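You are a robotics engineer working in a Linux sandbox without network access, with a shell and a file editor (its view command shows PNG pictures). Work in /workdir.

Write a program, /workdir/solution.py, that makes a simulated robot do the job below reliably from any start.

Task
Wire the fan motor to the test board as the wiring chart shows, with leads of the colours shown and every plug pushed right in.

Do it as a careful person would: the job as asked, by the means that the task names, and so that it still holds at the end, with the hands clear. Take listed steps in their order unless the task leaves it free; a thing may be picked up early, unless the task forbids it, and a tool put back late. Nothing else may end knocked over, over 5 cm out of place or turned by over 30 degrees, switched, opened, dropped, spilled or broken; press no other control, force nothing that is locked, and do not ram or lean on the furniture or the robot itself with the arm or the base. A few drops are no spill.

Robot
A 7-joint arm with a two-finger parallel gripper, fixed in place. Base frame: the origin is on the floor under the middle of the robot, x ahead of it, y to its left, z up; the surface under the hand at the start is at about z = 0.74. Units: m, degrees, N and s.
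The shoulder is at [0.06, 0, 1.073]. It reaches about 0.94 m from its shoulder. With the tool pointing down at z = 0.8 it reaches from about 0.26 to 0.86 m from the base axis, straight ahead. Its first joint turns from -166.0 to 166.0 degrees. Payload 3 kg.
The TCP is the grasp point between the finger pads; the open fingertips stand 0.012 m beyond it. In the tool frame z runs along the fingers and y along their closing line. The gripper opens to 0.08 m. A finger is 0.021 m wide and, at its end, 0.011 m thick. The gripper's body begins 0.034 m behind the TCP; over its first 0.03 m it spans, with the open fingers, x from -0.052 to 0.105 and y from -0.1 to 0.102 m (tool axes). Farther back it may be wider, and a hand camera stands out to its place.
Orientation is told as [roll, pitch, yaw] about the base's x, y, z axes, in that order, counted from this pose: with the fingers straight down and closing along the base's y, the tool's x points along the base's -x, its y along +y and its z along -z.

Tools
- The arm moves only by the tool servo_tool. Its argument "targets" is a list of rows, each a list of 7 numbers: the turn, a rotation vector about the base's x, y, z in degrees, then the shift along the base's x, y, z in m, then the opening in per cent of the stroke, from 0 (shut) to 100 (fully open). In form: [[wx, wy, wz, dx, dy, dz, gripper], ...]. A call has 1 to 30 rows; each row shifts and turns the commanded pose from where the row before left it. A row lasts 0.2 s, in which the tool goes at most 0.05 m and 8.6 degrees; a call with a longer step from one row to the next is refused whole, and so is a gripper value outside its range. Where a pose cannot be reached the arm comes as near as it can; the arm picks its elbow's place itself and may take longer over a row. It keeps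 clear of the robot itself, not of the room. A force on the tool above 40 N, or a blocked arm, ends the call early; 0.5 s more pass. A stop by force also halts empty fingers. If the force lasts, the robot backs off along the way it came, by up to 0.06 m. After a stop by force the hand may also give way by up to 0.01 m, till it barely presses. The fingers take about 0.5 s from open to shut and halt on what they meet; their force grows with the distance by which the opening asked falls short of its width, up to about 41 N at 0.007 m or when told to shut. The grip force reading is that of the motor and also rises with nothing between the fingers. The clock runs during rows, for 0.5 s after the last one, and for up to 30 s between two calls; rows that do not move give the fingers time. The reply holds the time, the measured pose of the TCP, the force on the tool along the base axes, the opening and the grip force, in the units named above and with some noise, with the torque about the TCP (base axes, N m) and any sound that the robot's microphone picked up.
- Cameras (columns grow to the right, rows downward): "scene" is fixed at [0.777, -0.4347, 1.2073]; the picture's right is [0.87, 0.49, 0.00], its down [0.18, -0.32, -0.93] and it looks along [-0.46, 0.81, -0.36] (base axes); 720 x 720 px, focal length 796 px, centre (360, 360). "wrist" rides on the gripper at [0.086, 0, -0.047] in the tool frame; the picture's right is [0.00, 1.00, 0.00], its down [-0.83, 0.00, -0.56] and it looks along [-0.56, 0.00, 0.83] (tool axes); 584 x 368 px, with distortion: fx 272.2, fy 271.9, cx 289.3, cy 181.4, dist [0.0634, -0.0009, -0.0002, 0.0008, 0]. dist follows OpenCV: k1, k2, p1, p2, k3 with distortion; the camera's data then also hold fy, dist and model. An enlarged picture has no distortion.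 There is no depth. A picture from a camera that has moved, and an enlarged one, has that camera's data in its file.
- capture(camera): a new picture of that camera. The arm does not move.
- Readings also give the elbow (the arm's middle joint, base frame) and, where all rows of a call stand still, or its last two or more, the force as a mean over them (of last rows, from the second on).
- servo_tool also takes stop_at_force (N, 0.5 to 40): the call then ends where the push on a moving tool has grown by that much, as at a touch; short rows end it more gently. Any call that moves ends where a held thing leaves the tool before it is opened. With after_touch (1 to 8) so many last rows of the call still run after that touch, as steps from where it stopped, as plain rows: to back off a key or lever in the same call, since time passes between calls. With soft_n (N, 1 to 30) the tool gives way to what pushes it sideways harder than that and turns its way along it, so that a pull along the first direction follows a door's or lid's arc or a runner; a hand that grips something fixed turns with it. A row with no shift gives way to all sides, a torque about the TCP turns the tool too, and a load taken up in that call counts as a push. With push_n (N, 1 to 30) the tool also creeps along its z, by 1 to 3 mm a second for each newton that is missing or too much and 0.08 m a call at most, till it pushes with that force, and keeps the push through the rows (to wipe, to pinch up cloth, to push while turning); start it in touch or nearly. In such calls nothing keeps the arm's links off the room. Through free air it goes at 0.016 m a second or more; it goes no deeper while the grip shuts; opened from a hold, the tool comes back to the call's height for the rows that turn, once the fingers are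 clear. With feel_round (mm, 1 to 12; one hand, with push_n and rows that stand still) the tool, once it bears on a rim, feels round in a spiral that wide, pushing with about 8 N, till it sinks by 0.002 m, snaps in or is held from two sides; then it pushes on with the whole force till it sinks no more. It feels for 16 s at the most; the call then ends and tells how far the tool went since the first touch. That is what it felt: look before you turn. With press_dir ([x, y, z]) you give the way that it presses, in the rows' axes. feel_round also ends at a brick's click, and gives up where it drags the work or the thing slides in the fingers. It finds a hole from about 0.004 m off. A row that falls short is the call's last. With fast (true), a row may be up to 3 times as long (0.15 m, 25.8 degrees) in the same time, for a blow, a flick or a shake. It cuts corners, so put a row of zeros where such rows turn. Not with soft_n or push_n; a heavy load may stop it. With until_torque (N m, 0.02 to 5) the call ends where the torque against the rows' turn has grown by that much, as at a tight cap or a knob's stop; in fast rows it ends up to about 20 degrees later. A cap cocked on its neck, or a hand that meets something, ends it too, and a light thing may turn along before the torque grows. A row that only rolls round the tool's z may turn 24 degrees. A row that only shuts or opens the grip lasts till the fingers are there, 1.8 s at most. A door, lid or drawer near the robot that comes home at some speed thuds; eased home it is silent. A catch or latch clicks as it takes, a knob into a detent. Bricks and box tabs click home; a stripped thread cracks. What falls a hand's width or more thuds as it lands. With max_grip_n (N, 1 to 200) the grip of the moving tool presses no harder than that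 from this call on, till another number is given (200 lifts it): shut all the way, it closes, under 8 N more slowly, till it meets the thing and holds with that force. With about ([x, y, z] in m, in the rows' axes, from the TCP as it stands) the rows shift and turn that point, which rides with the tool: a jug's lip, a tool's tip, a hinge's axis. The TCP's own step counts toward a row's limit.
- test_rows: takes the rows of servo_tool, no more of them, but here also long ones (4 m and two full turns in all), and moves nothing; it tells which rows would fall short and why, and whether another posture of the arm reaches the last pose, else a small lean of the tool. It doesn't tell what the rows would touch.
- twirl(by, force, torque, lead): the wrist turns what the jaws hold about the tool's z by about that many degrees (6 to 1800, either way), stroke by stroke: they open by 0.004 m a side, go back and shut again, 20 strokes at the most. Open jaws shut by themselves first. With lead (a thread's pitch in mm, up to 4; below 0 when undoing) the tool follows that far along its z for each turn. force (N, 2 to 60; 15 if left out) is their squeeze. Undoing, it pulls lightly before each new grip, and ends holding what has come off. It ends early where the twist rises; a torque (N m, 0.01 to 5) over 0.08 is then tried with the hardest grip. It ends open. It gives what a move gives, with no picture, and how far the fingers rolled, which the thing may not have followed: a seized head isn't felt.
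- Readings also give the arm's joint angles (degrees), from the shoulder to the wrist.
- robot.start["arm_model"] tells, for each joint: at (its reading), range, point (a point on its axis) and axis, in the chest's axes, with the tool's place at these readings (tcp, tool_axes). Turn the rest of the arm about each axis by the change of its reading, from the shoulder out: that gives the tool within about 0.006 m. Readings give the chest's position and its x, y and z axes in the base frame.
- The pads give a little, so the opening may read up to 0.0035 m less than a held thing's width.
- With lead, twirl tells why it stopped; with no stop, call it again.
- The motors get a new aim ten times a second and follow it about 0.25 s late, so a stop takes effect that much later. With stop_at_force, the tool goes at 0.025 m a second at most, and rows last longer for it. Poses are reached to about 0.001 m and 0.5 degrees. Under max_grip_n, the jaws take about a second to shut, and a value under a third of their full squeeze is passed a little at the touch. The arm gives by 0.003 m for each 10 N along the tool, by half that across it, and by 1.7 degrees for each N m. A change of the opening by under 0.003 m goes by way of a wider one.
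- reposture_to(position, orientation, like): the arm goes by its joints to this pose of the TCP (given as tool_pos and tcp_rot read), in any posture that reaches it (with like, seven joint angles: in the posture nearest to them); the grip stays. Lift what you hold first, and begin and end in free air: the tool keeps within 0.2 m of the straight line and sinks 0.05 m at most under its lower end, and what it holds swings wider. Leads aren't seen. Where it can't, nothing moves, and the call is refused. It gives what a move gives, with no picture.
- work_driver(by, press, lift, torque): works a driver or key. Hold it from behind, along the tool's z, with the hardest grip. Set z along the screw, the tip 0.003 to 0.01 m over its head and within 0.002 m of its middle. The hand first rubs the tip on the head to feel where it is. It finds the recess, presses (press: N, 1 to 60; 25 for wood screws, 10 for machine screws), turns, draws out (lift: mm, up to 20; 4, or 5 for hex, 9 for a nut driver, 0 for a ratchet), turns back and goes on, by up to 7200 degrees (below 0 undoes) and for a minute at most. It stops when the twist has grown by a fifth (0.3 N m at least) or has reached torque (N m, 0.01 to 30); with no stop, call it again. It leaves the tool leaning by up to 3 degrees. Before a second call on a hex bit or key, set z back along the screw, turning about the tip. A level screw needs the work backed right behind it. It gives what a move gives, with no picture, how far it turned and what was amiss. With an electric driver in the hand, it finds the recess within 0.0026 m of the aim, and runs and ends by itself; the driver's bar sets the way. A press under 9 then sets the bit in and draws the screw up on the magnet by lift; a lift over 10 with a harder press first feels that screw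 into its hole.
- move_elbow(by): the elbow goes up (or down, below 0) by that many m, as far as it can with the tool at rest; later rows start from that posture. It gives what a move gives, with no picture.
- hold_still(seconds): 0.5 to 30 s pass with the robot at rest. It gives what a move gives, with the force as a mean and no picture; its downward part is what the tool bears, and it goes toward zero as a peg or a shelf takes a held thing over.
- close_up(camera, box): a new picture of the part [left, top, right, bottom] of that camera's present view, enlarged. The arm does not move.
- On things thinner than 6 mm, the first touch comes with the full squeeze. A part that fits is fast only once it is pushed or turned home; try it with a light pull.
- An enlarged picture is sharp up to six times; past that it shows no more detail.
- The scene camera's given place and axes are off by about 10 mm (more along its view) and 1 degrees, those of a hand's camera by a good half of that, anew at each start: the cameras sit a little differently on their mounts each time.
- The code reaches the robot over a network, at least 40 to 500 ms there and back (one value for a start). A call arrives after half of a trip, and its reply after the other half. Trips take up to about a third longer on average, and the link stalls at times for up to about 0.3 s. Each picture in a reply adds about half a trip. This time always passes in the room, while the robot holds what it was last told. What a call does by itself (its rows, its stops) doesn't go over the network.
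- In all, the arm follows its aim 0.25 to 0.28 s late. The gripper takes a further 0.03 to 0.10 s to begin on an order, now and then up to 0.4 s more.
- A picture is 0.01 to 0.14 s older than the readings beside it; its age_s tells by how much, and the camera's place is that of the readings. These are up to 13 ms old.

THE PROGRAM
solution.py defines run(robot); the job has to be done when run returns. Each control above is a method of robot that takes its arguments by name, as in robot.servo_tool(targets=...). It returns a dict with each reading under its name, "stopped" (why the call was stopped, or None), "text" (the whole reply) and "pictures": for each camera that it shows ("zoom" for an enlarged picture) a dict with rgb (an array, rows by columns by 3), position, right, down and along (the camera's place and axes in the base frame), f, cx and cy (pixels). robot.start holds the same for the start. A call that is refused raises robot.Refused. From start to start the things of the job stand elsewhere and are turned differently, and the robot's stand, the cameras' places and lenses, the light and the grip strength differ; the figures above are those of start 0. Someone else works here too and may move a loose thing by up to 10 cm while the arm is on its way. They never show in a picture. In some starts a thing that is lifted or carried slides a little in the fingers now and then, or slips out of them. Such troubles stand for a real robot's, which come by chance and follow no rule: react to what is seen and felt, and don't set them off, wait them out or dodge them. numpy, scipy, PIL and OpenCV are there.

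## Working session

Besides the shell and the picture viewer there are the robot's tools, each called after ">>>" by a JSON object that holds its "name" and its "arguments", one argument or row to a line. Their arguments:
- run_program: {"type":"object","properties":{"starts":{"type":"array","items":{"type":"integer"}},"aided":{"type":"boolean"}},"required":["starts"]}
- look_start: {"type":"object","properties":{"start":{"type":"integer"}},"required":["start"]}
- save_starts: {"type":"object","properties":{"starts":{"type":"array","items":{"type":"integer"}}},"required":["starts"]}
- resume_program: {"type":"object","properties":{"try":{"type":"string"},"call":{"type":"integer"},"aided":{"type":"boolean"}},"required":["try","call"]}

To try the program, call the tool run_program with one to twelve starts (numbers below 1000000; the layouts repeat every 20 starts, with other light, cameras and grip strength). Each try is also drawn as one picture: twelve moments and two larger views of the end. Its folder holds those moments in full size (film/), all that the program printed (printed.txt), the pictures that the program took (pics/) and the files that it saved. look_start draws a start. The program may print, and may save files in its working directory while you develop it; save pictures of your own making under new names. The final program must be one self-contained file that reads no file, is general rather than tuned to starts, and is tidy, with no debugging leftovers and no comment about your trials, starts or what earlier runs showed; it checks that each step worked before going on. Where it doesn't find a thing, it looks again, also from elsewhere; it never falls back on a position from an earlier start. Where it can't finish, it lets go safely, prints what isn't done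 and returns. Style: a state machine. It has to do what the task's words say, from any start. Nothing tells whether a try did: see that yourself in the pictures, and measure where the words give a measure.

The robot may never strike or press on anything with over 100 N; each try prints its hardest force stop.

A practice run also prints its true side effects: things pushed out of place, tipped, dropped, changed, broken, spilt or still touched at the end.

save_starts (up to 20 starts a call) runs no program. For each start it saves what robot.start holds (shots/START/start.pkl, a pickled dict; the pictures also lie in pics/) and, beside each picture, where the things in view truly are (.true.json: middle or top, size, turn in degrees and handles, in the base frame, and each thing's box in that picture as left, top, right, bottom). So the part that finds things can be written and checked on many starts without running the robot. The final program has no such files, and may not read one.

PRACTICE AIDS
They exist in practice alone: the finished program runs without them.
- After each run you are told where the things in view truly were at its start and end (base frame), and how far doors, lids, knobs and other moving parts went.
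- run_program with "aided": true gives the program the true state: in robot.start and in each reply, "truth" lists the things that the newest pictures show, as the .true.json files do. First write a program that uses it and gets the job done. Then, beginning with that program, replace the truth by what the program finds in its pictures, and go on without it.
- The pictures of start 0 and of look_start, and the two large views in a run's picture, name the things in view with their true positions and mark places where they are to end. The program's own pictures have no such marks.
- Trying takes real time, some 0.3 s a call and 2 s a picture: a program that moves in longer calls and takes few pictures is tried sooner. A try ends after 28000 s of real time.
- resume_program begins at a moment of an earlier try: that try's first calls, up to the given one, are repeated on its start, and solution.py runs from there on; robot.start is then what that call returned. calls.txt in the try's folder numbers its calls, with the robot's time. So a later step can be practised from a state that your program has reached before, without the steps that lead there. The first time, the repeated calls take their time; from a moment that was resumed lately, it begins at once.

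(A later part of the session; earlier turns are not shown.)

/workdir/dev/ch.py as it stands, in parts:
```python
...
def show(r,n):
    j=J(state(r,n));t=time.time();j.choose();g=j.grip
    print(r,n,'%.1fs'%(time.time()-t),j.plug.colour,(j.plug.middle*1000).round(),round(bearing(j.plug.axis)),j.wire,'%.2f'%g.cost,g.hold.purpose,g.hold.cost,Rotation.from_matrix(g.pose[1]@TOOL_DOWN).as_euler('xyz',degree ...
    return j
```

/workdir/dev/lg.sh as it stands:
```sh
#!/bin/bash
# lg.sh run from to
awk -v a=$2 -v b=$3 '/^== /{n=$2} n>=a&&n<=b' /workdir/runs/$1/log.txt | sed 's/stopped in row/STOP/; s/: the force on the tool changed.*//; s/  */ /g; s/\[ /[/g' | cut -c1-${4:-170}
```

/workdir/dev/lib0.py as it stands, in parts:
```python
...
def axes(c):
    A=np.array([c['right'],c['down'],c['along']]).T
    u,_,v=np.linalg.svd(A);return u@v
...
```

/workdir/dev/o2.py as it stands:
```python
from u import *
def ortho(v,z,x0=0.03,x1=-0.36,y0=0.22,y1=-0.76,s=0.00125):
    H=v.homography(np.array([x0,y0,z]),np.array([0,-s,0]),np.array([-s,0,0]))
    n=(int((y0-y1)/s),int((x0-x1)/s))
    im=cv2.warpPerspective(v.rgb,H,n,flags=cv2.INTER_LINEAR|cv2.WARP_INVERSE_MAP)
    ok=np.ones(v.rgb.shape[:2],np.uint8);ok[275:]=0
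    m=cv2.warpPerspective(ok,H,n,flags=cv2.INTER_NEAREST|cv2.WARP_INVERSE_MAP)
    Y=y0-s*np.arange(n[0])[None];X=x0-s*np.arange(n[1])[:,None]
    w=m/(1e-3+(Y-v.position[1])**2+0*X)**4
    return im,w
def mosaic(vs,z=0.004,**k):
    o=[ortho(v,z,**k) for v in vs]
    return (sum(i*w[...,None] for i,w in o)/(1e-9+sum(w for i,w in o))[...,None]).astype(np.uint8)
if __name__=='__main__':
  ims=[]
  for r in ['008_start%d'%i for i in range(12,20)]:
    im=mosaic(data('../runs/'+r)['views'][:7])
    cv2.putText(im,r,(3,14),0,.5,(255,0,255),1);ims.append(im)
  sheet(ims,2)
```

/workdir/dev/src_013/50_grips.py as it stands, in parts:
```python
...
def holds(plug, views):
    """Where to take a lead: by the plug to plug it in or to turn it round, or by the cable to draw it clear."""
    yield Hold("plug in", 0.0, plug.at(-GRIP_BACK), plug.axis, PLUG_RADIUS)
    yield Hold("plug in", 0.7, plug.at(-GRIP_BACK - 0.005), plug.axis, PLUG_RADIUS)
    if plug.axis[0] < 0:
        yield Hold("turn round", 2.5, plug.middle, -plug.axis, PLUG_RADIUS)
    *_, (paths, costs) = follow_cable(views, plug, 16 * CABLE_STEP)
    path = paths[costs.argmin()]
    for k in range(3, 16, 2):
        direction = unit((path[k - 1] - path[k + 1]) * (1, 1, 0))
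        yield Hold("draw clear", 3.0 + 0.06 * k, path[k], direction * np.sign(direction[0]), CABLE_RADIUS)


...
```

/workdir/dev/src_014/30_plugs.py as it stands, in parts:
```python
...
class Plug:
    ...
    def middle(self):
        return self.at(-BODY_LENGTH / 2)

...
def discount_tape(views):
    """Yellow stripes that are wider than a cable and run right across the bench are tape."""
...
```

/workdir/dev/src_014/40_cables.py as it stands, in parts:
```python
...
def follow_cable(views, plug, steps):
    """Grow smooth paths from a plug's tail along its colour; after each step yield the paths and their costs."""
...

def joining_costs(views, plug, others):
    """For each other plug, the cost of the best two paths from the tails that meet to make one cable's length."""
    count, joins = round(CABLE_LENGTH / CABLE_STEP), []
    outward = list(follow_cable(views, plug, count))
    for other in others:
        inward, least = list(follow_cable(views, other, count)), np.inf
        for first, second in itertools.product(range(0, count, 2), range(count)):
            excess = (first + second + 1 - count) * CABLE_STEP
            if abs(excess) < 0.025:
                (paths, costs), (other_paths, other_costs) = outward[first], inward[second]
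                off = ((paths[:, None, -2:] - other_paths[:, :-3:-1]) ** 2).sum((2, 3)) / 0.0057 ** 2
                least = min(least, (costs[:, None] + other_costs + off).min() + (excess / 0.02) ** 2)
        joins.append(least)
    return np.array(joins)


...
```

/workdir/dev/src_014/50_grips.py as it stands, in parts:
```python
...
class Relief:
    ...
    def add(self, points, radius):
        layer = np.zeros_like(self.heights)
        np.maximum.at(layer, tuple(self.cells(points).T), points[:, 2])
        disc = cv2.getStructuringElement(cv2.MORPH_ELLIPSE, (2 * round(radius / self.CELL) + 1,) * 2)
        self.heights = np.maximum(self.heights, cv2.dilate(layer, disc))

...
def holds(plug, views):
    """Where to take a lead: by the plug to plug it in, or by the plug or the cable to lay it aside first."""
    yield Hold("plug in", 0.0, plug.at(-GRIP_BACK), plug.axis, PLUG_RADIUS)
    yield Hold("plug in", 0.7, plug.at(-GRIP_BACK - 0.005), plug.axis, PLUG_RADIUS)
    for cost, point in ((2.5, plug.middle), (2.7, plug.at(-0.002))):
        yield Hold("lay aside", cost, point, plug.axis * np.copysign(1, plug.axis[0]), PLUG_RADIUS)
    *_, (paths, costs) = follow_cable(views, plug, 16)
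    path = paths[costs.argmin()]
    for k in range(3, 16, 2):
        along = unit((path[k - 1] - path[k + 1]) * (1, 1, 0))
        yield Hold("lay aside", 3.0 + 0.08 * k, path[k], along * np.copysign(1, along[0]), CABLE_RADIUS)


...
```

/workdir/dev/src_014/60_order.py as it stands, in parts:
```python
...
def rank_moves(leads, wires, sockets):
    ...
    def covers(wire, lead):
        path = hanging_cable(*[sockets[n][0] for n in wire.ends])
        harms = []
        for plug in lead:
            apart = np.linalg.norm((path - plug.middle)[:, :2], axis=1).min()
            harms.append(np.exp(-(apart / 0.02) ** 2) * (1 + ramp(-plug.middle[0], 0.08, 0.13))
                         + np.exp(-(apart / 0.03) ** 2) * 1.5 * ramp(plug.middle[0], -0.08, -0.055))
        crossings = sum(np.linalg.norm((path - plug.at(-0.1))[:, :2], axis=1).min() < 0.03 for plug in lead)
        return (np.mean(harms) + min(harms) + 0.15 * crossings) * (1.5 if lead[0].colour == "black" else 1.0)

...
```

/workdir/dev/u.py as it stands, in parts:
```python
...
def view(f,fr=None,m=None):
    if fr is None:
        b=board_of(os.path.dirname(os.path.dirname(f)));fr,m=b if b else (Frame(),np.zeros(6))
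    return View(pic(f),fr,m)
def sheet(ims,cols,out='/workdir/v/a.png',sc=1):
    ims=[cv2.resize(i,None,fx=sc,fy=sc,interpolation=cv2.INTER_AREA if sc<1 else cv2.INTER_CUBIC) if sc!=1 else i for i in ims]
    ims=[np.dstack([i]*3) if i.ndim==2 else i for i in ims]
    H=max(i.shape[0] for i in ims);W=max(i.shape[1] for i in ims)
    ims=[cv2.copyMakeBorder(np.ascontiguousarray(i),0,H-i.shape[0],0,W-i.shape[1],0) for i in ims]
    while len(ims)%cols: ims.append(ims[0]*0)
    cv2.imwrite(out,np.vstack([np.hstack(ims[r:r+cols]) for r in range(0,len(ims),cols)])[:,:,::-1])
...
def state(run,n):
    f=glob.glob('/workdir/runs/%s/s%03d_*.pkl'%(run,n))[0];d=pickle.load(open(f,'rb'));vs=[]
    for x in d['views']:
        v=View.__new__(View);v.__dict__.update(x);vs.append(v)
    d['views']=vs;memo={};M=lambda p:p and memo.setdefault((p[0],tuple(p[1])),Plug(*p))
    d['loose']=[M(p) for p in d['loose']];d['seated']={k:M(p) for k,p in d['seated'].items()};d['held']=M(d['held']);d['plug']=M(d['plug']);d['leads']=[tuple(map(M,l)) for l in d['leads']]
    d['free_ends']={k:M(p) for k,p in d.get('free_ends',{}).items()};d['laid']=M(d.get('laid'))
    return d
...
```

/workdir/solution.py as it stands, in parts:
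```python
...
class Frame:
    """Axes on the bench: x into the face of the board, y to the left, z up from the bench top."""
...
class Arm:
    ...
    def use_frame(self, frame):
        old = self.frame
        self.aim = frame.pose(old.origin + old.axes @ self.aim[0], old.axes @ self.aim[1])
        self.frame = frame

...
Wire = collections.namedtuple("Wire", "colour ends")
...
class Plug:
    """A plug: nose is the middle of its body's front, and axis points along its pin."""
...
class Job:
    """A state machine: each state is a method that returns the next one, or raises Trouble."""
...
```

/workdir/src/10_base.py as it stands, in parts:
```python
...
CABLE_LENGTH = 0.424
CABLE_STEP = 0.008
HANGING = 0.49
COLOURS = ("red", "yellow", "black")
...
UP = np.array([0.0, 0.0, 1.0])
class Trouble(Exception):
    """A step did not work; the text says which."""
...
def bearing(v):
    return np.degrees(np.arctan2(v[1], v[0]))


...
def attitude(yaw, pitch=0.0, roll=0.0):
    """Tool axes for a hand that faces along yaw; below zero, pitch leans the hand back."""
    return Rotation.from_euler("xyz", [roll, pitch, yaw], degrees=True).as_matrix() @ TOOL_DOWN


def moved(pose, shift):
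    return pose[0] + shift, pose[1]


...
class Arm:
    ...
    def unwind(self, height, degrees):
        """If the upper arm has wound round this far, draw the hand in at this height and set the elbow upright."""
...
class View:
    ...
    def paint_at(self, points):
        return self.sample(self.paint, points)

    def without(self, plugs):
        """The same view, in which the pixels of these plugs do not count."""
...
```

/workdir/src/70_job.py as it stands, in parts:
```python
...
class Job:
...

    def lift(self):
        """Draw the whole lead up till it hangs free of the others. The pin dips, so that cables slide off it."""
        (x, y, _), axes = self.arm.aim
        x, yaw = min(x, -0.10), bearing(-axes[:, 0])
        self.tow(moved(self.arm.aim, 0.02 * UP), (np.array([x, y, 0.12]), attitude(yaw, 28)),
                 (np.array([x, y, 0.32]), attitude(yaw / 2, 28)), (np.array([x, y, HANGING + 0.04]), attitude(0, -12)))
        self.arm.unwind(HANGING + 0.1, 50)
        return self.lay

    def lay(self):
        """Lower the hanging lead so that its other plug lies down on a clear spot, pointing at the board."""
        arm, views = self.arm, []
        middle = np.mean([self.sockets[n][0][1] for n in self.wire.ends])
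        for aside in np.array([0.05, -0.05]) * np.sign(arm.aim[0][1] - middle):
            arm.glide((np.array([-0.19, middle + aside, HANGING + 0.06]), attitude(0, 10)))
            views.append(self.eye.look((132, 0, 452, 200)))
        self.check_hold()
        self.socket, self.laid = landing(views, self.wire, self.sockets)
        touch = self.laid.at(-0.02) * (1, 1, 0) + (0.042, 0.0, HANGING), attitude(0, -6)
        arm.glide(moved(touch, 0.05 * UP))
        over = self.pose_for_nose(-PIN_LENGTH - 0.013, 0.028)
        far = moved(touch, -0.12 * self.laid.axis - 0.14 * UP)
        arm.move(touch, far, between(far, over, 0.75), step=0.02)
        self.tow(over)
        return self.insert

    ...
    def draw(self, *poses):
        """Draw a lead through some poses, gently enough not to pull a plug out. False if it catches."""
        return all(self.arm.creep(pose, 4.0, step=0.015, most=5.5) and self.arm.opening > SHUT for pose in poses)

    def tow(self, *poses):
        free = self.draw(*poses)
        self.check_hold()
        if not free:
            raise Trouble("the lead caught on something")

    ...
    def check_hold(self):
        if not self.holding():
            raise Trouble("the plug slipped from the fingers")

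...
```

View /workdir/v/a.png

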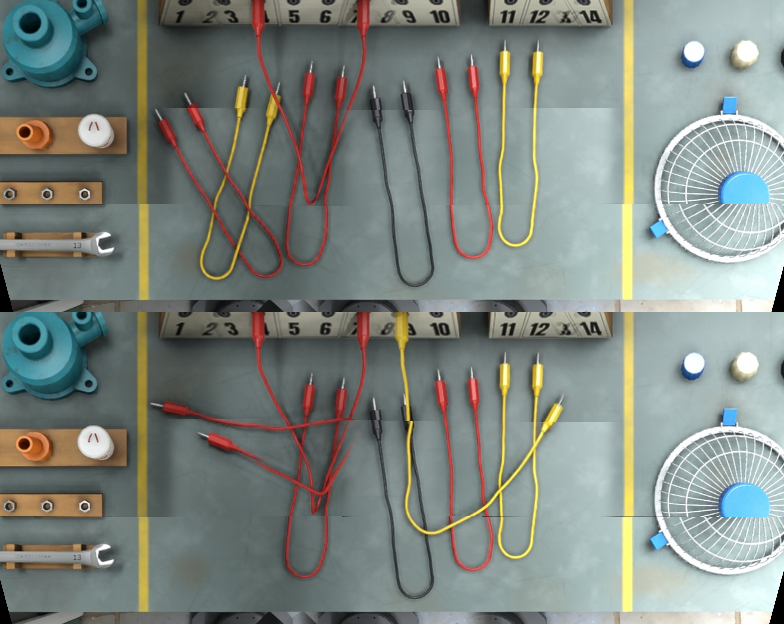

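```bash
cd /workdir; python3 dev/sm.py runs/015_start127 | cut -c1-150; dev/r <<'E'
from u import *
from o2 import mosaic
ims=[mosaic(state('015_start127',n)['views'],y0=0.08,y1=-0.62,x1=-0.3,s=0.0011) for n in (4,99,118,122,136,142)]
sheet(ims,2)
E
```

```text
##### runs/015_start127 == 162 withdraw t=1283 real=1014 23
5  yellow [-61 -106 6] yaw 11 -> (9, 14) cost 0.00 gap 0.024 [0 -6 11] [-64.3 -106.6 14 ] entry [-1 0 14]  land 9 [-122. -492.    6.] -30  F d-0.4S d-
15  yellow [-118 -496 6] yaw -57 -> (9, 14) cost 0.34 gap 0.024 [0 -6 -57] [-119.6 -492.8 14 ] entry [-1 1 14] d-4.7 d0.2S
24  red [-60 -28 6] yaw -5 -> (2, 3) cost 0.00 gap 0.024 [0 -6 -5] [-63.1 -28 14 ] entry [-1 0 14]  land 3 [-138.  -16.    6.] 10 d-3.3S d0.4S | UNWIN
34  red [-142 -14 6] yaw 17 -> (2, 3) cost 0.38 gap 0.027 [0 -11 25] [-145.6 -15.3 14.8] entry [-2 -1 14] d-5.1S d-1.7S
43  red [-110 -142 6] yaw 2 -> (4, 7) cost 0.00 gap 0.024 [0 -6 2] [-113 -142.3 14 ] entry [-1 0 14]  land 4 [-156. -206.    6.] -16 d-4.1 d-0.3S  end
53  red [-166 -196 6] yaw -25 -> (4, 7) cost 0.01 gap 0.024 [0 -6 -25] [-169 -194.9 14 ] entry [-1 1 14] d-3.3 d-0.0S
62  red [-48 -368 6] yaw 7 -> (1, 5) cost 0.17 gap 0.024 [0 -11 7] [-51.7 -368.2 14.8] entry [-3 0 14]  land 1 [-110. -154.    6.] -25 d-3.5 d-0.2S  e
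72  red [-111 -177 6] yaw -50 -> (1, 5) cost 0.27 gap 0.024 [0 -6 -50] [-112.9 -174 14 ] entry [-1 1 14]  F d0.0S d-0.1S
81  black [-94 -274 6] yaw 10 -> (8, 11) cost 0.00 gap 0.024 [0 -6 10] [-97.6 -274.8 14 ] entry [-1 0 14]  land 11 [-140. -276.    6.] 22 d-4.5 d-0.3S
91  black [-143 -268 6] yaw 37 -> (8, 11) cost 0.06 gap 0.024 [0 -6 37] [-145.6 -269.7 14 ] entry [-1 -1 14]  F d-1.0S d-1.0S
100  yellow [-128 -410 6] yaw -3 -> (10, 13) cost 1.60 gap 0.017 [0 -6 -3] [-131.3 -410 17.2] entry [-10 1 11]  land 13 [ -86. -364.    6.] 20 d-4.4 d
110  yellow [-63 -361 6] yaw 12 -> (10, 13) cost 0.00 gap 0.024 [0 -6 12] [-66.1 -362.1 14 ] entry [-1 0 14] d-4.5 d-0.6S
119  red [-54 -468 6] yaw 0 -> (6, 12) cost 7.72 gap 0.027 [0 -16 24] [-65.3 -469.3 18.6] entry [-7 7 11] plug in 0.7 | not down round the lead.
123  red [-54 -468 6] yaw 0 -> (6, 12) cost 7.72 gap 0.027 [0 -16 24] [-65.3 -469.3 18.6] entry [-7 7 11] plug in 0.7 | NOPLUG.
129  red [-53 -468 6] yaw 1 -> (6, 12) cost 8.81 gap 0.027 [0 -16 25] [-64.1 -469.6 18.6] entry [-3 -1 11] plug in 2.3 | not down round the lead.
133  red [-53 -468 6] yaw 1 -> (6, 12) cost 8.81 gap 0.027 [0 -16 25] [-64.1 -469.6 18.6] entry [-3 -1 11] plug in 2.3 | NOPLUG.
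137  red [-53 -468 6] yaw 0 -> (6, 12) cost 7.81 gap 0.023 [0 -6 -9] [-142.1 -458.9 13.4] entry [8 14 7] lay aside 3.7199999999999998
143  red [-114 -404 6] yaw 37 -> (6, 12) cost 0.58 gap 0.020 [0 -6 37] [-116.8 -405.9 14 ] entry [0 -7 14]  land 12 [-118. -296.    6.] 25  F d0.0S d-
153  red [-110 -303 6] yaw 18 -> (6, 12) cost 0.65 gap 0.024 [0 -6 18] [-113.6 -303.7 14 ] entry [10 3 14]  F d-1.5S d-1.5S
END 14 1r0.7(-0.4) 2r0.8(-1.4) 3r0.7(-1.1) 4r0.7(-0.9) 5r0.7(-0.5) 6r0.7(-0.5) 7r0.7(-0.2) 8b0.1(2.2) 9y0.7(0.6) 10y0.7(-0.3) 11b0.5(-1.5) 12r0.6(-0.6
```

View /workdir/v/a.png

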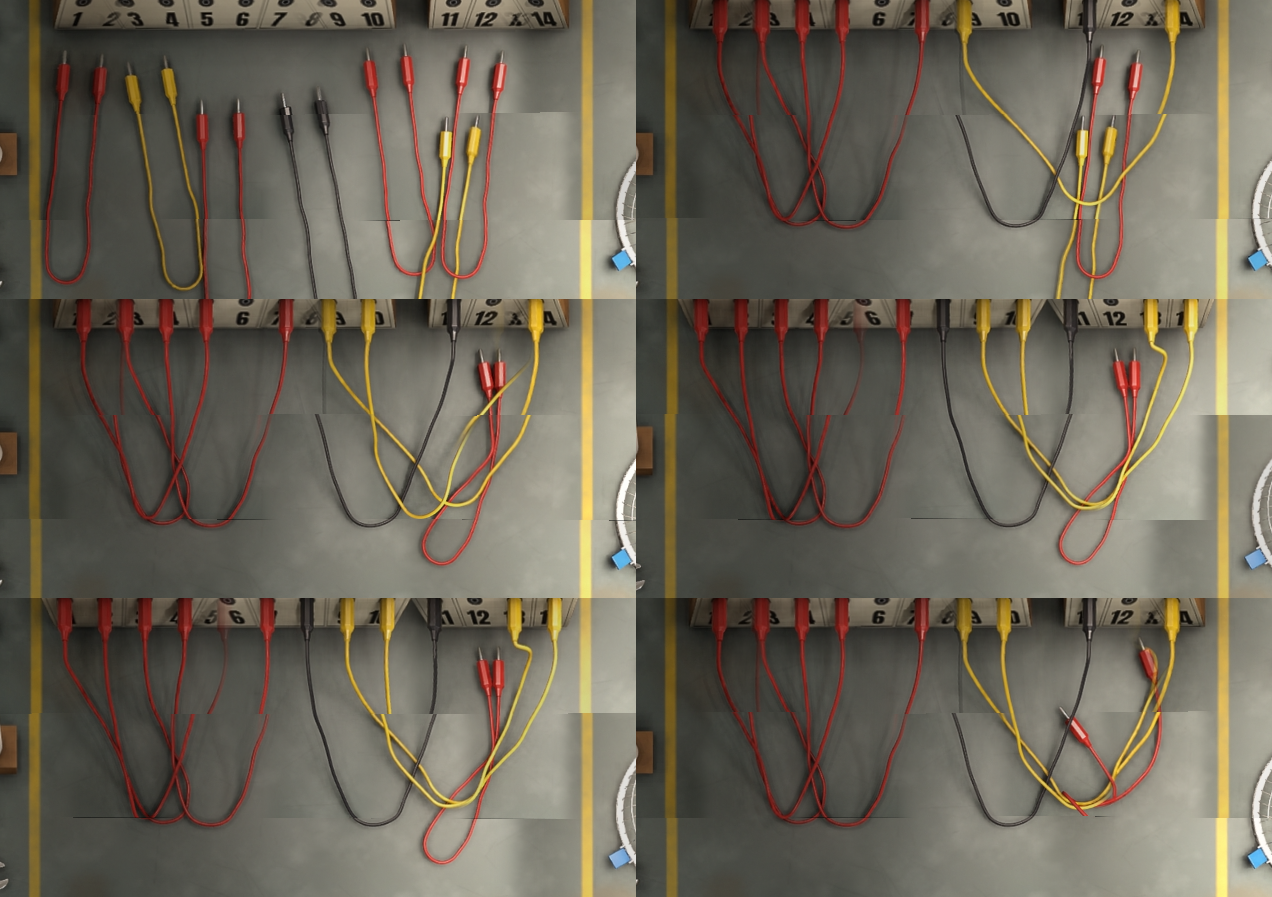

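```bash
cd /workdir; dev/lg.sh 015_start127 118 142 150 | grep -v '^ t.*op 0.0[278]' | head -90; cat dev/ch.py
```

```text
== 118 survey t=911 real=717
 r0.81(-54,-452,6;9) r0.65(-54,-467,6;0)
== 119 choose t=927 real=728
 red [-54. -468. 6.] yaw 0 -> (6, 12) cost 7.72 gap 0.027 [-0. -16. 24.] [-65.3 -469.3 18.6] entry [-7. 7. 11.] plug in 0.7
== 120 approach t=927 real=730
== 121 reach t=934 real=733
 t935 p [-71.5 -463.6 77.7] aim-p [-0.4 1.2 0.3] [0. -15.6 24.3] F [0.2 -0.1 -0.4] op 0.0002 19.0 
 t938 p [-70.9 -461.9 30.1] aim-p [-1.3 0.6 -0.3] [0. -15.6 24.3] F [0.5 -0.2 0.4] op 0.0002 18.8 
 t939 p [-65.9 -468.5 28.7] aim-p [-0.7 -0.2 0.5] [0.1 -15.6 24.2] F [-1.1 0.3 -0.8] op 0.0002 19.2 
!! Setback: the fingers did not get down round the lead.
== 122 survey t=944 real=745
 r0.76(-54,-452,6;11) r0.76(-53,-468,6;0)
== 123 choose t=960 real=757
 red [-54. -468. 6.] yaw 0 -> (6, 12) cost 7.72 gap 0.027 [-0. -16. 24.] [-65.3 -469.3 18.6] entry [-7. 7. 11.] plug in 0.7
!! Setback: no plug that is still wanted was seen within reach.
== 124 survey t=960 real=759
 r0.82(-53,-468,6;0) r0.80(-53,-452,6;10)
== 125 choose t=978 real=770
 red [-54. -468. 6.] yaw 0 -> (6, 12) cost 7.72 gap 0.027 [-0. -16. 24.] [-65.3 -469.3 18.6] entry [-7. 7. 11.] plug in 0.7
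!! Setback: no plug that is still wanted was seen within reach.
== 126 survey t=978 real=771
 r0.79(-53,-452,6;10) r0.77(-53,-468,6;0)
== 127 choose t=995 real=783
 red [-54. -468. 6.] yaw 0 -> (6, 12) cost 7.72 gap 0.027 [-0. -16. 24.] [-65.3 -469.3 18.6] entry [-7. 7. 11.] plug in 0.7
!! Setback: no plug that is still wanted was seen within reach.
== 128 survey t=995 real=784
 r0.81(-53,-467,6;0) r0.79(-54,-452,6;10)
== 129 choose t=1013 real=795
 red [-53. -468. 6.] yaw 1 -> (6, 12) cost 8.81 gap 0.027 [-0. -16. 25.] [-64.1 -469.6 18.6] entry [-3. -1. 11.] plug in 2.3
== 130 approach t=1013 real=797
== 131 reach t=1019 real=798
 t1020 p [-65.7 -470.7 76.8] aim-p [-1.2 -0.1 1.2] [-0. -15.6 24.5] F [-0.2 0.1 -0.8] op 0.0 21.3 
 t1023 p [-66.4 -471.4 30.9] aim-p [-1.8 0.4 -0.2] [-0. -15.6 24.5] F [-0.7 0.7 0.1] op 0.0 21.0 
!! Setback: the fingers did not get down round the lead.
== 132 survey t=1028 real=807
 r0.79(-53,-452,6;10) r0.76(-53,-468,6;0)
== 133 choose t=1044 real=818
 red [-53. -468. 6.] yaw 1 -> (6, 12) cost 8.81 gap 0.027 [-0. -16. 25.] [-64.1 -469.6 18.6] entry [-3. -1. 11.] plug in 2.3
!! Setback: no plug that is still wanted was seen within reach.
== 134 survey t=1044 real=820
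 r0.80(-53,-452,6;10) r0.79(-53,-467,6;0)
== 135 choose t=1062 real=831
 red [-53. -468. 6.] yaw 1 -> (6, 12) cost 8.81 gap 0.027 [-0. -16. 25.] [-64.1 -469.6 18.6] entry [-3. -1. 11.] plug in 2.3
!! Setback: no plug that is still wanted was seen within reach.
== 136 survey t=1062 real=833
 r0.76(-54,-452,6;10) r0.76(-53,-468,6;0)
== 137 choose t=1079 real=844
 red [-53. -468. 6.] yaw -0 -> (6, 12) cost 7.81 gap 0.023 [-0. -6. -9.] [-142.1 -458.9 13.4] entry [8. 14. 7.] lay aside 3.7199999999999998
== 138 approach t=1079 real=845
== 139 reach t=1086 real=848
 t1088 p [-132.9 -445.7 76.5] aim-p [-1.6 0.7 1.5] [0.1 -5.5 -9.7] F [-0. -0.3 -0.4] op 0.0001 21.4 
 t1090 p [-134.3 -446.8 22. ] aim-p [-1.9 2.6 0.3] [0. -5.5 -9.7] F [-0.8 -0.2 0. ] op 0.0001 20.7 
 t1092 p [-142.5 -459. 21.1] aim-p [-1.4 2.6 -0.1] [0.1 -5.5 -9.6] F [-0.1 -0.4 0.2] op 0.0001 21.2 
== 140 take t=1095 real=856
 t1098 p [-142. -458.6 16.2] aim-p [-1.6 2.1 -0.3] [-0.1 -5.4 -9.6] F [-0. -0.2 1.5] op 0.003 8.8 
 t1099 p [-142. -458.6 16. ] aim-p [-1.5 2.1 -0.1] [-0.2 -5.4 -9.6] F [0.1 0. 2.4] op 0.0026 27.4 
== 141 put_down t=1099 real=861
 t1105 p [-142.5 -457.6 141.1] aim-p [-1. 1.1 0.8] [-0.2 -5.4 -9.6] F [0.7 0. -0.6] op 0.0026 27.5 
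 t1108 p [-168.5 -415.5 141.2] aim-p [-1.5 1.9 0.8] [0.2 0.3 -0.6] F [0.4 -0.6 -0.9] op 0.0026 27.0 
 t1112 p [-198.7 -415.3 43.4] aim-p [-1.3 1.7 0.6] [0.1 0.2 -0.7] F [0.3 -0.3 0.5] op 0.0026 27.0 
 t1115 p [-197.8 -415.5 18.5] aim-p [-2.2 1.9 -0. ] [0.2 0.2 -0.6] F [0.1 0.1 1.4] op 0.0026 26.8 STOP 11
 t1116 p [-197.8 -415.6 18.2] aim-p [-2.1 1.9 -0. ] [0.2 0.3 -0.6] F [0.4 -0.2 2.2] op 0.0026 27.0 STOP 2
== 142 survey t=1117 real=887
 r0.81(-114,-403,6;36) r0.61(-41,-482,6;20)
from u import *
import time
class J(Job):
    def __init__(s,d):
        s.__dict__.update(d);s.tried=[];s.wires=[Wire(w[0],tuple(w[1:])) for w in d['wires']];discount_tape(s.views)
def show(r,n):
    j=J(state(r,n));t=time.time();j.choose();g=j.grip
    print(r,n,'%.1fs'%(time.time()-t),j.plug.colour,(j.plug.middle*1000).round(),round(bearing(j.plug.axis)),j.wire,'%.2f'%g.cost,g.hold.purpose,g.hold.cost,Rotation.from_matrix(g.pose[1]@TOOL_DOWN).as_euler('xyz',degrees=True).round(),(g.pose[0]*1000).round(1),'%.3f'%g.gap,((g.entry[0]-g.pose[0])*1000).round())
    return j
```

```bash
cd /workdir; python3 - <<'E'
import glob,re
rows=[]
for f in sorted(glob.glob('runs/01[2-5]_*/log.txt')):
    L=open(f).read().split('\n');cur=None
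    for i,l in enumerate(L):
        if l.startswith('== ') and ' choose' in l:
            m=re.search(r'cost (\S+) gap.*\] (plug in|lay aside) (\S+)',L[i+1])
            if m and not L[i+2].startswith('!! Setback'):cur=[f[5:17],int(l.split()[1]),float(m[1]),m[2],float(m[3]),''];rows.append(cur)
            else:cur=None
        if l.startswith('!! Setback') and cur and not cur[5]:cur[5]=l[12:60]
for r in sorted(rows,key=lambda r:r[2]):
    if r[2]>1.7 or r[5]:print(r)
print(len(rows))
E
```

```text
['014_start140', 110, 0.0, 'plug in', 0.0, 'the plug slipped from the fingers.']
['013_start121', 100, 0.02, 'plug in', 0.0, 'the fingers did not get down between the cables.']
['014_start126', 101, 0.05, 'plug in', 0.0, 'the plug is no longer where it was.']
['013_start123', 100, 0.09, 'plug in', 0.0, 'the lead caught on something.']
['015_start129', 81, 0.42, 'plug in', 0.0, 'the lead caught on something.']
['015_start129', 126, 1.04, 'plug in', 0.0, 'the lead caught on something.']
['013_start120', 173, 1.09, 'plug in', 0.0, 'the plug did not get to socket 1.']
['012_start104', 5, 1.32, 'plug in', 0.0, 'the plug did not go home in socket 9.']
['012_start100', 14, 1.49, 'plug in', 0.0, 'the fingers did not get down round the lead.']
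['015_start130', 110, 1.75, 'plug in', 1.6, '']
['015_start128', 119, 1.78, 'plug in', 0.0, 'the fingers did not close on what they should.']
['013_start123', 142, 1.84, 'plug in', 0.0, '']
['013_start120', 91, 1.94, 'plug in', 0.0, '']
['013_start123', 123, 2.06, 'plug in', 0.0, '']
['015_start128', 124, 2.07, 'plug in', 0.0, '']
['014_start124', 119, 2.35, 'plug in', 0.0, '']
['013_start121', 114, 2.54, 'plug in', 0.0, '']
['013_start120', 53, 2.56, 'plug in', 0.7, '']
['014_start126', 17, 2.7, 'lay aside', 2.7, '']
['014_start140', 17, 2.7, 'lay aside', 2.7, '']
['015_start132', 119, 2.78, 'plug in', 0.0, '']
['014_start140', 163, 3.02, 'plug in', 0.0, 'the fingers did not get down round the lead.']
['013_start123', 34, 3.17, 'plug in', 0.7, '']
['014_start125', 119, 3.39, 'lay aside', 3.24, '']
['014_start126', 11, 3.4, 'lay aside', 3.4, '']
['014_start140', 11, 3.4, 'lay aside', 3.4, '']
['014_start140', 145, 3.53, 'plug in', 0.0, '']
['014_start126', 5, 4.04, 'lay aside', 4.04, '']
['014_start140', 5, 4.34, 'lay aside', 4.04, '']
['014_start140', 154, 4.51, 'plug in', 0.0, 'the fingers did not close on what they should.']
['014_start140', 167, 4.84, 'lay aside', 2.7, '']
['014_start140', 159, 5.02, 'plug in', 1.6, 'the hand met something on its way down.']
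['015_start127', 119, 7.72, 'plug in', 0.7, 'the fingers did not get down round the lead.']
['015_start127', 137, 7.81, 'lay aside', 3.7199999999999998, '']
['015_start127', 129, 8.81, 'plug in', 2.3, 'the fingers did not get down round the lead.']
230
```

```bash
cd /workdir; dev/lg.sh 015_start129 85 87 150; dev/lg.sh 015_start129 130 132 150; dev/r <<'E'
from u import *
from o2 import mosaic
ims=[mosaic(state('015_start129',n)['views'],y0=0.08,y1=-0.62,x1=-0.36,s=0.0011) for n in (4,80,87,125,132,142)]
sheet(ims,2)
E
```

```text
== 85 lift t=737 real=556
 t739 p [-176.2 -421.6 35.4] aim-p [-1.4 -2.6 0.3] [-0.2 -5.8 -22.5] F [-0.6 -0.1 0.9] op 0.0108 41.9 
 t743 p [-176.5 -421.8 120.9] aim-p [-1.1 -2.4 -0.9] [0. 28. -22.3] F [-0.6 0.5 -1. ] op 0.0108 42.1 
 t745 p [-174.4 -422.5 147. ] aim-p [0. 0. 0.] [-0. 27.8 -20.7] F [2.5 0.2 -2.6] op 0.0108 42.3 STOP 3
 t746 p [-173.9 -422.4 151.3] aim-p [0. 0. 0.] [0.1 27.8 -20.5] F [4.2 -0.1 -3.6] op 0.0108 42.3 STOP 1
!! Setback: the lead caught on something.
== 86 put_down t=746 real=568
 t748 p [-176.2 -423.2 122.2] aim-p [2.3 0.7 -1. ] [-0. 28. -20.5] F [-0.4 -0.1 -0.9] op 0.0108 41.3 
 t753 p [-162.3 -520.6 121.4] aim-p [1.2 0.6 -0.2] [-0.2 -5.8 -0.2] F [1.7 1.4 -0.9] op 0.0108 41.9 
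 t756 p [-165. -519.6 47.9] aim-p [3.4 -0.4 -2.9] [-0.2 -5.7 -0.2] F [0.4 -0.5 0.3] op 0.0108 41.7 
 t759 p [-164.4 -520.4 16.3] aim-p [2.8 0.4 -1.3] [-0.2 -5.7 -0.2] F [-0.3 0.7 1.3] op 0.0108 41.6 
 t760 p [-164.4 -520.3 16.4] aim-p [2.8 0.3 -1.4] [-0.2 -5.7 -0.2] F [0.2 0.1 0.3] op 0.0239 0.1 
== 87 survey t=760 real=592
 b0.75(-100,-286,6;18) b0.72(-101,-249,6;19) r0.78(-80,-334,6;-3) r0.74(-73,-370,6;-6) y0.84(-163,-380,6;-30) y0.60(-158,-487,6;-10)
== 130 lift t=1167 real=958
 t1169 p [-130.4 -348.5 38.1] aim-p [1. -0.3 0.4] [-0. -6. 7.6] F [0.8 0.1 -1.2] op 0.0106 41.8 
 t1173 p [-130.9 -349.4 117.5] aim-p [1.4 0.5 2.5] [-0.1 28.2 7.7] F [0.1 -0.2 -1.2] op 0.0106 42.3 
 t1175 p [-129.2 -348.8 155.4] aim-p [0. 0. 0.] [-0.1 27.9 7.2] F [2.5 0.9 -2.3] op 0.0106 41.8 STOP 4
 t1176 p [-129. -348. 159.6] aim-p [0. 0. 0.] [-0.1 27.8 6.7] F [3.7 1. -4.1] op 0.0106 41.9 STOP 1
!! Setback: the lead caught on something.
== 131 put_down t=1176 real=974
 t1179 p [-129.2 -348. 124.7] aim-p [0.2 -0.1 -1.5] [-0.1 28. 6.7] F [0.7 0.1 0.2] op 0.0106 42.6 
 t1181 p [-114.5 -302.6 123.7] aim-p [1.8 -0.4 -0.5] [0.2 -5.8 0.2] F [-0.5 -0.1 -0.6] op 0.0106 42.1 
 t1185 p [-115.1 -302.2 45.9] aim-p [1. -0.8 -0.9] [0.1 -5.7 0.2] F [1. 0.8 -0.1] op 0.0106 42.1 
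 t1188 p [-115. -302.2 18.5] aim-p [0.9 -0.9 0. ] [0.1 -5.7 0.3] F [1.1 -0.4 -0.8] op 0.0106 42.5 STOP 11
 t1189 p [-115. -302.2 18.5] aim-p [0.9 -0.9 0. ] [0.1 -5.7 0.3] F [0.6 0.4 -0.2] op 0.0106 41.8 STOP 2
 t1190 p [-116. -301.6 18.3] aim-p [1.9 -1.5 0.2] [0.1 -5.7 0.2] F [-0.4 -0.1 -0.1] op 0.024 0.2 
== 132 survey t=1190 real=992
!! UNWIND [56. 14. -26. 143. 22. 20. -34.] [60. -25. -24. 131. -11. 72. -4.]
 y0.81(-111,-302,8;3) y0.69(-158,-486,6;-15)
```

View /workdir/v/a.png

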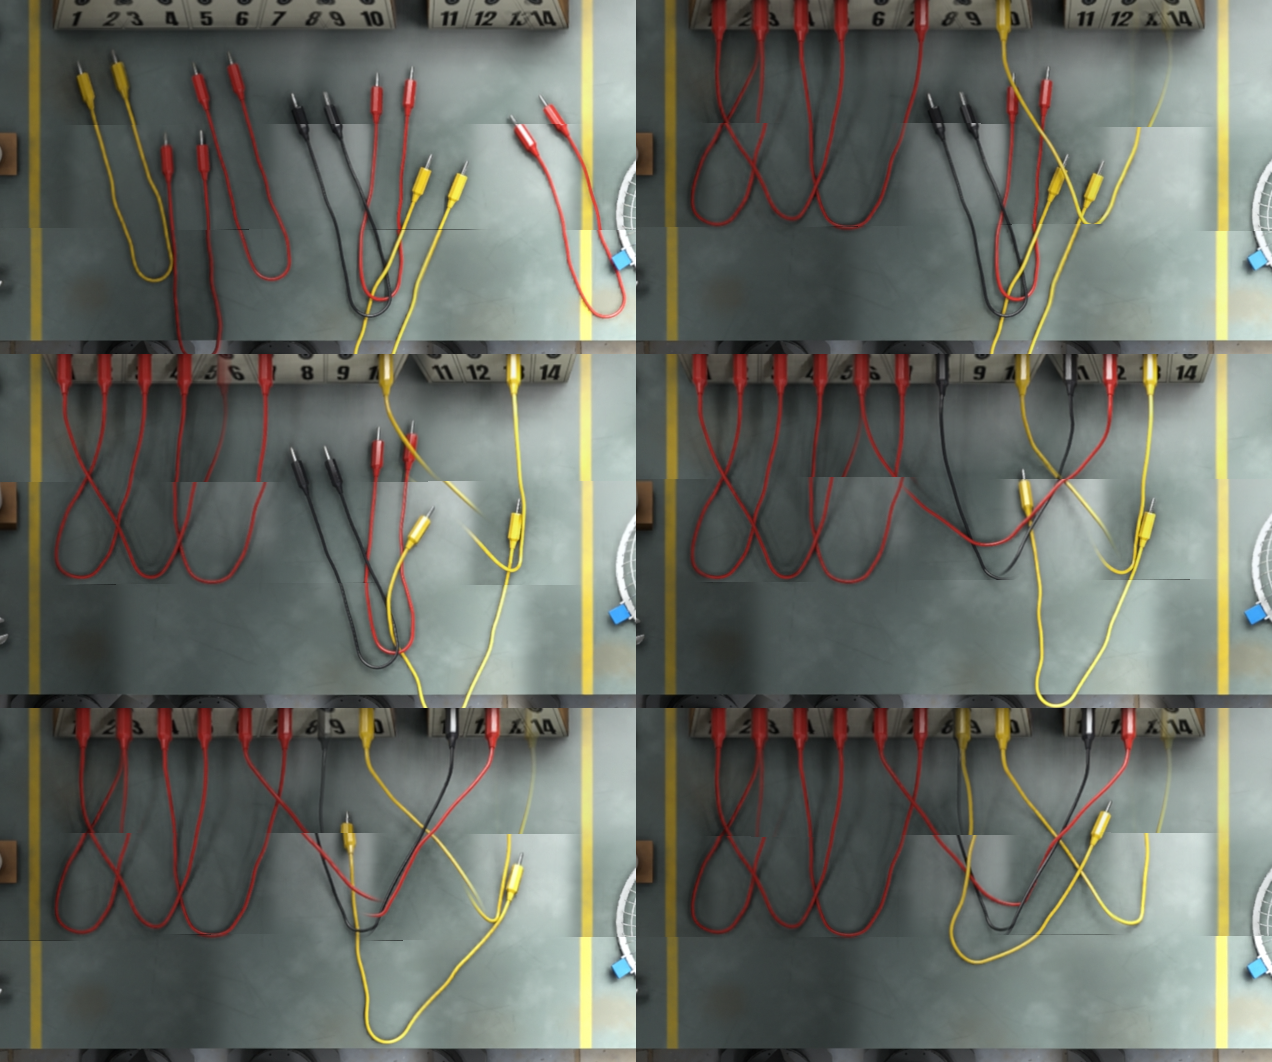

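```bash
cd /workdir; python3 - <<'E'
p='src/70_job.py';s=open(p).read()
a=s.index('    def lift(self):');b=s.index('    def lay(self):')
s=s[:a]+'''    def lift(self):
        """Draw the whole lead up till it hangs free. The pin dips, so that cables slide off it; or else the tail."""
        (x, y, _), axes = self.arm.aim
        yaw = bearing(-axes[:, 0])
        self.tow(moved(self.arm.aim, 0.02 * UP))
        for x, pitch in ((min(x, -0.10), 28), (-0.09, -32)):
            top = np.array([x, y, 0.32]), attitude(yaw / 2, pitch)
            if self.draw((np.array([x, y, 0.12]), attitude(yaw, pitch)), top):
                self.tow((np.array([x, y, HANGING + 0.04]), attitude(0, -12)))
                self.arm.unwind(HANGING + 0.1, 50)
                return self.lay
            self.check_hold()
        raise Trouble("the lead caught on something")

'''+s[b:]
open(p,'w').write(s)
p='src/50_grips.py';s=open(p).read()
s=s.replace('''    *_, (paths, costs) = follow_cable(views, plug, 16)
    path = paths[costs.argmin()]
    for k in range(3, 16, 2):
''','''    path = half_cable(views, plug)
    for k in range(3, len(path) - 3, 2):
''').replace("3.0 + 0.08 * k","3.0 + 0.06 * k")
open(p,'w').write(s)
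p='src/40_cables.py';s=open(p).read()
s=s.replace('''def joining_costs(''','''def half_cable(views, plug):
    """The likeliest path of a plug's cable up to its middle."""
    *_, (paths, costs) = follow_cable(views, plug, round(CABLE_LENGTH / CABLE_STEP / 2))
    return paths[costs.argmin()]


def lying_under(views, plugs):
    """Those of the plugs whose cable is crossed over by the cable of another, as the colour at the crossing shows."""
    paths, under = {plug: half_cable(views, plug) for plug in plugs}, set()
    paths = {plug: np.linspace(path[:-1], path[1:], 8, endpoint=False, axis=1).reshape(-1, 3)
             for plug, path in paths.items()}
    for plug, other in itertools.permutations(plugs, 2):
        apart = np.linalg.norm((paths[plug][:, None] - paths[other])[..., :2], axis=2).min(0)
        crossing = paths[other][apart < 0.0015]
        if len(crossing):
            paint = dict(zip(COLOURS, sum(view.paint_at(crossing).sum(0) for view in views)))
            if paint[other.colour] > 1.2 * paint[plug.colour]:
                under.add(plug)
    return under


def joining_costs(''')
open(p,'w').write(s)
E
dev/r <<'E'
from u import *
from o2 import mosaic
import time
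ims=[]
for r in sorted(glob.glob('/workdir/runs/01[345]_*')):
    r=r.split('/')[-1];d=state(r,4);vs=d['views'];discount_tape(vs);cv=[v.without(d['loose']) for v in vs]
    t=time.time();U=lying_under(cv,d['loose']);t=time.time()-t
    im=mosaic(vs,y0=0.06,y1=-0.60,x0=-0.02,x1=-0.37,s=0.0015)
    for p in U:cv2.circle(im,(int((0.06-p.middle[1])/.0015),int((-.02-p.middle[0])/.0015)),14,(0,255,255),1)
    cv2.putText(im,r+' %.1fs'%t,(3,14),0,.45,(255,0,255),1);ims.append(im)
sheet(ims,3)
E
```

```text
(no output)
```

View /workdir/v/a.png

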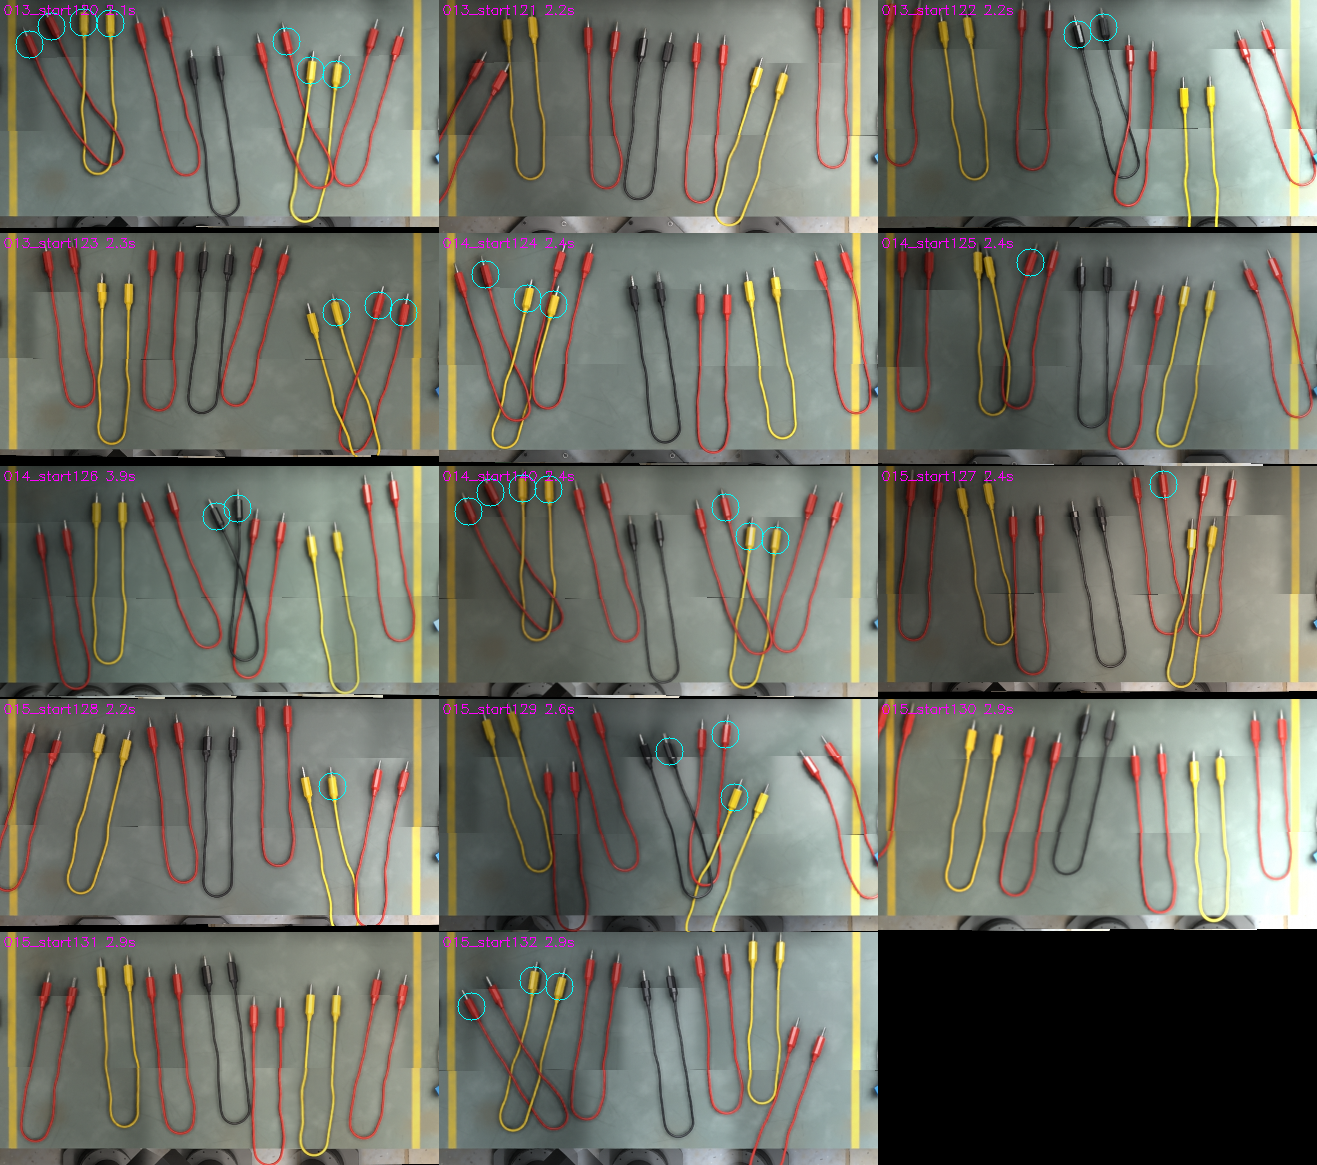

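```bash
cd /workdir; cp dev/src_014/40_cables.py src/40_cables.py; python3 - <<'E'
p='src/50_grips.py';s=open(p).read()
s=s.replace('''    path = half_cable(views, plug)
    for k in range(3, len(path) - 3, 2):
''','''    *_, (paths, costs) = follow_cable(views, plug, 24)
    path = paths[costs.argmin()]
    for k in range(3, 24, 2):
''')
open(p,'w').write(s)
p='src/60_order.py';s=open(p).read()
s=s.replace("np.exp(-(apart / 0.03) ** 2) * 1.5","np.exp(-(apart / 0.04) ** 2) * 1.5")
open(p,'w').write(s)
E
dev/r <<'E'
from ch import *
for n in (118,122,124,126,128,132,134,136):show('015_start127',n)
for n in (153,158,162,166):
    try:show('014_start140',n)
    except Exception as e:print(n,e)
E
```

```text
015_start127 118 2.8s red [ -54. -468.    6.] 0 Wire(colour='red', ends=(6, 12)) 4.20 lay aside 4.14 [  0.  -6. -18.] [-220.1 -439.5   13.4] 0.016 [-1.  0.  6.]
015_start127 122 3.1s red [ -54. -453.    6.] 11 Wire(colour='red', ends=(6, 12)) 4.54 lay aside 4.38 [  0.  -6. -25.] [-229.  -389.6   13.4] 0.016 [-6.  3.  8.]
015_start127 124 3.1s red [ -54. -453.    6.] 10 Wire(colour='red', ends=(6, 12)) 4.47 lay aside 4.38 [ -0.  -6. -27.] [-228.3 -389.6   13.4] 0.016 [-1.  0.  7.]
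015_start127 126 3.5s red [ -53. -453.    6.] 11 Wire(colour='red', ends=(6, 12)) 4.79 lay aside 4.38 [  0. -11. -26.] [-228.9 -388.4   14.1] 0.016 [-9.  5.  7.]
015_start127 128 3.0s red [ -54. -453.    6.] 11 Wire(colour='red', ends=(6, 12)) 4.47 lay aside 4.26 [ -0.  -6. -34.] [-214.2 -396.8   13.4] 0.016 [-3.  2.  5.]
015_start127 132 4.2s red [ -53. -468.    6.] 1 Wire(colour='red', ends=(6, 12)) 4.80 lay aside 4.38 [  0. -11. -27.] [-229.  -388.2   14.1] 0.016 [-10.   5.   9.]
015_start127 134 3.5s red [ -53. -468.    6.] 0 Wire(colour='red', ends=(6, 12)) 4.47 lay aside 4.38 [  0.  -6. -27.] [-228.4 -389.1   13.4] 0.016 [-1.  0.  7.]
015_start127 136 3.6s red [ -53. -468.    6.] 0 Wire(colour='red', ends=(6, 12)) 4.72 lay aside 4.38 [  0. -11. -22.] [-229.6 -389.2   14.1] 0.016 [-7.  3.  9.]
014_start140 153 2.4s red [-93. -40.   6.] 53 Wire(colour='red', ends=(2, 3)) 4.51 plug in 0.0 [  0. -16.  29.] [-96.9 -43.2  15.4] 0.034 [-1. -7. 14.]
014_start140 158 2.9s red [-89. -44.   6.] 44 Wire(colour='red', ends=(2, 3)) 3.42 plug in 0.0 [  0. -11.  36.] [-92.8 -47.2  18. ] 0.020 [15. 11. 11.]
014_start140 162 0.9s red [-89. -44.   6.] 45 Wire(colour='red', ends=(2, 3)) 1.96 plug in 0.0 [  0. -11.  21.] [-92.2 -46.1  14.8] 0.034 [-3. -1. 14.]
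014_start140 166 3.0s red [-89. -44.   6.] 45 Wire(colour='red', ends=(2, 3)) 3.26 plug in 0.0 [  0. -11.  37.] [-92.9 -47.1  18. ] 0.020 [14.  3. 11.]
```

```bash
cd /workdir; cat > dev/mkresume.py <<'E'
import sys,pickle,glob,re
run,n=sys.argv[1],int(sys.argv[2])
d=pickle.load(open(glob.glob('/workdir/runs/%s/s%03d_*.pkl'%(run,n))[0],'rb'));d.pop('views')
import numpy as np
def L(x):
    if isinstance(x,np.ndarray):return x.round(6).tolist()
    if isinstance(x,dict):return {int(k) if not isinstance(k,str) else k:L(v) for k,v in x.items()}
    if isinstance(x,(list,tuple)):return [L(v) for v in x]
    if isinstance(x,np.generic):return x.item()
    return x
d['standing']=d['standing'][::5]
print('''
_D=%r
def _fb(self):
    d=_D;fr=Frame(d['origin']);fr.axes=np.array(d['axes']);self.arm.use_frame(fr);self.eye.mount=np.array(d['mount'])
    P=lambda p:Plug(p[0],np.array(p[1]),np.array(p[2]),p[3])
    self.sockets={k:(np.array(v[0]),v[1]) for k,v in d['sockets'].items()};self.standing=np.array(d['standing'])
    self.wires=[Wire(w[0],tuple(w[1:])) for w in d['wires']];self.seated={k:P(p) for k,p in d['seated'].items()}
    self.free_ends={k:P(p) for k,p in d['free_ends'].items()};self.fallback=self.survey
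    return self.survey
Job.find_board=_fb
'''%L(d))
E
grep -n '== 118 \|== 119 ' runs/015_start127/log.txt; awk '{print}' runs/015_start127/calls.txt | grep -E ' 9(0[89]|1[0-4])\.' | cut -c1-120; grep -n '== 80 ' runs/015_start129/log.txt;  grep -E ' (69[5-9]|70[0-9])\.' runs/015_start129/calls.txt | cut -c1-120
(cat src/*.py; python3 dev/mkresume.py 015_start127 118; cat dev/hook.py) > solution.py; python3 -c "import solution"
```

```text
468:== 118 survey t=911 real=717
470:== 119 choose t=927 real=728
528 909.0 s servo_tool
529 910.0 s servo_tool
530 911.1 s servo_tool
531 911.9 s servo_tool
532 914.5 s servo_tool
533 914.5 s close_up
334:== 80 survey t=704 real=533
373 695.8 s servo_tool
374 697.4 s servo_tool
375 698.5 s servo_tool
376 700.7 s servo_tool
377 701.9 s servo_tool
378 703.0 s servo_tool
379 704.2 s servo_tool
380 705.0 s servo_tool
381 707.5 s servo_tool
382 707.6 s close_up
383 709.7 s servo_tool
384 709.8 s close_up
```

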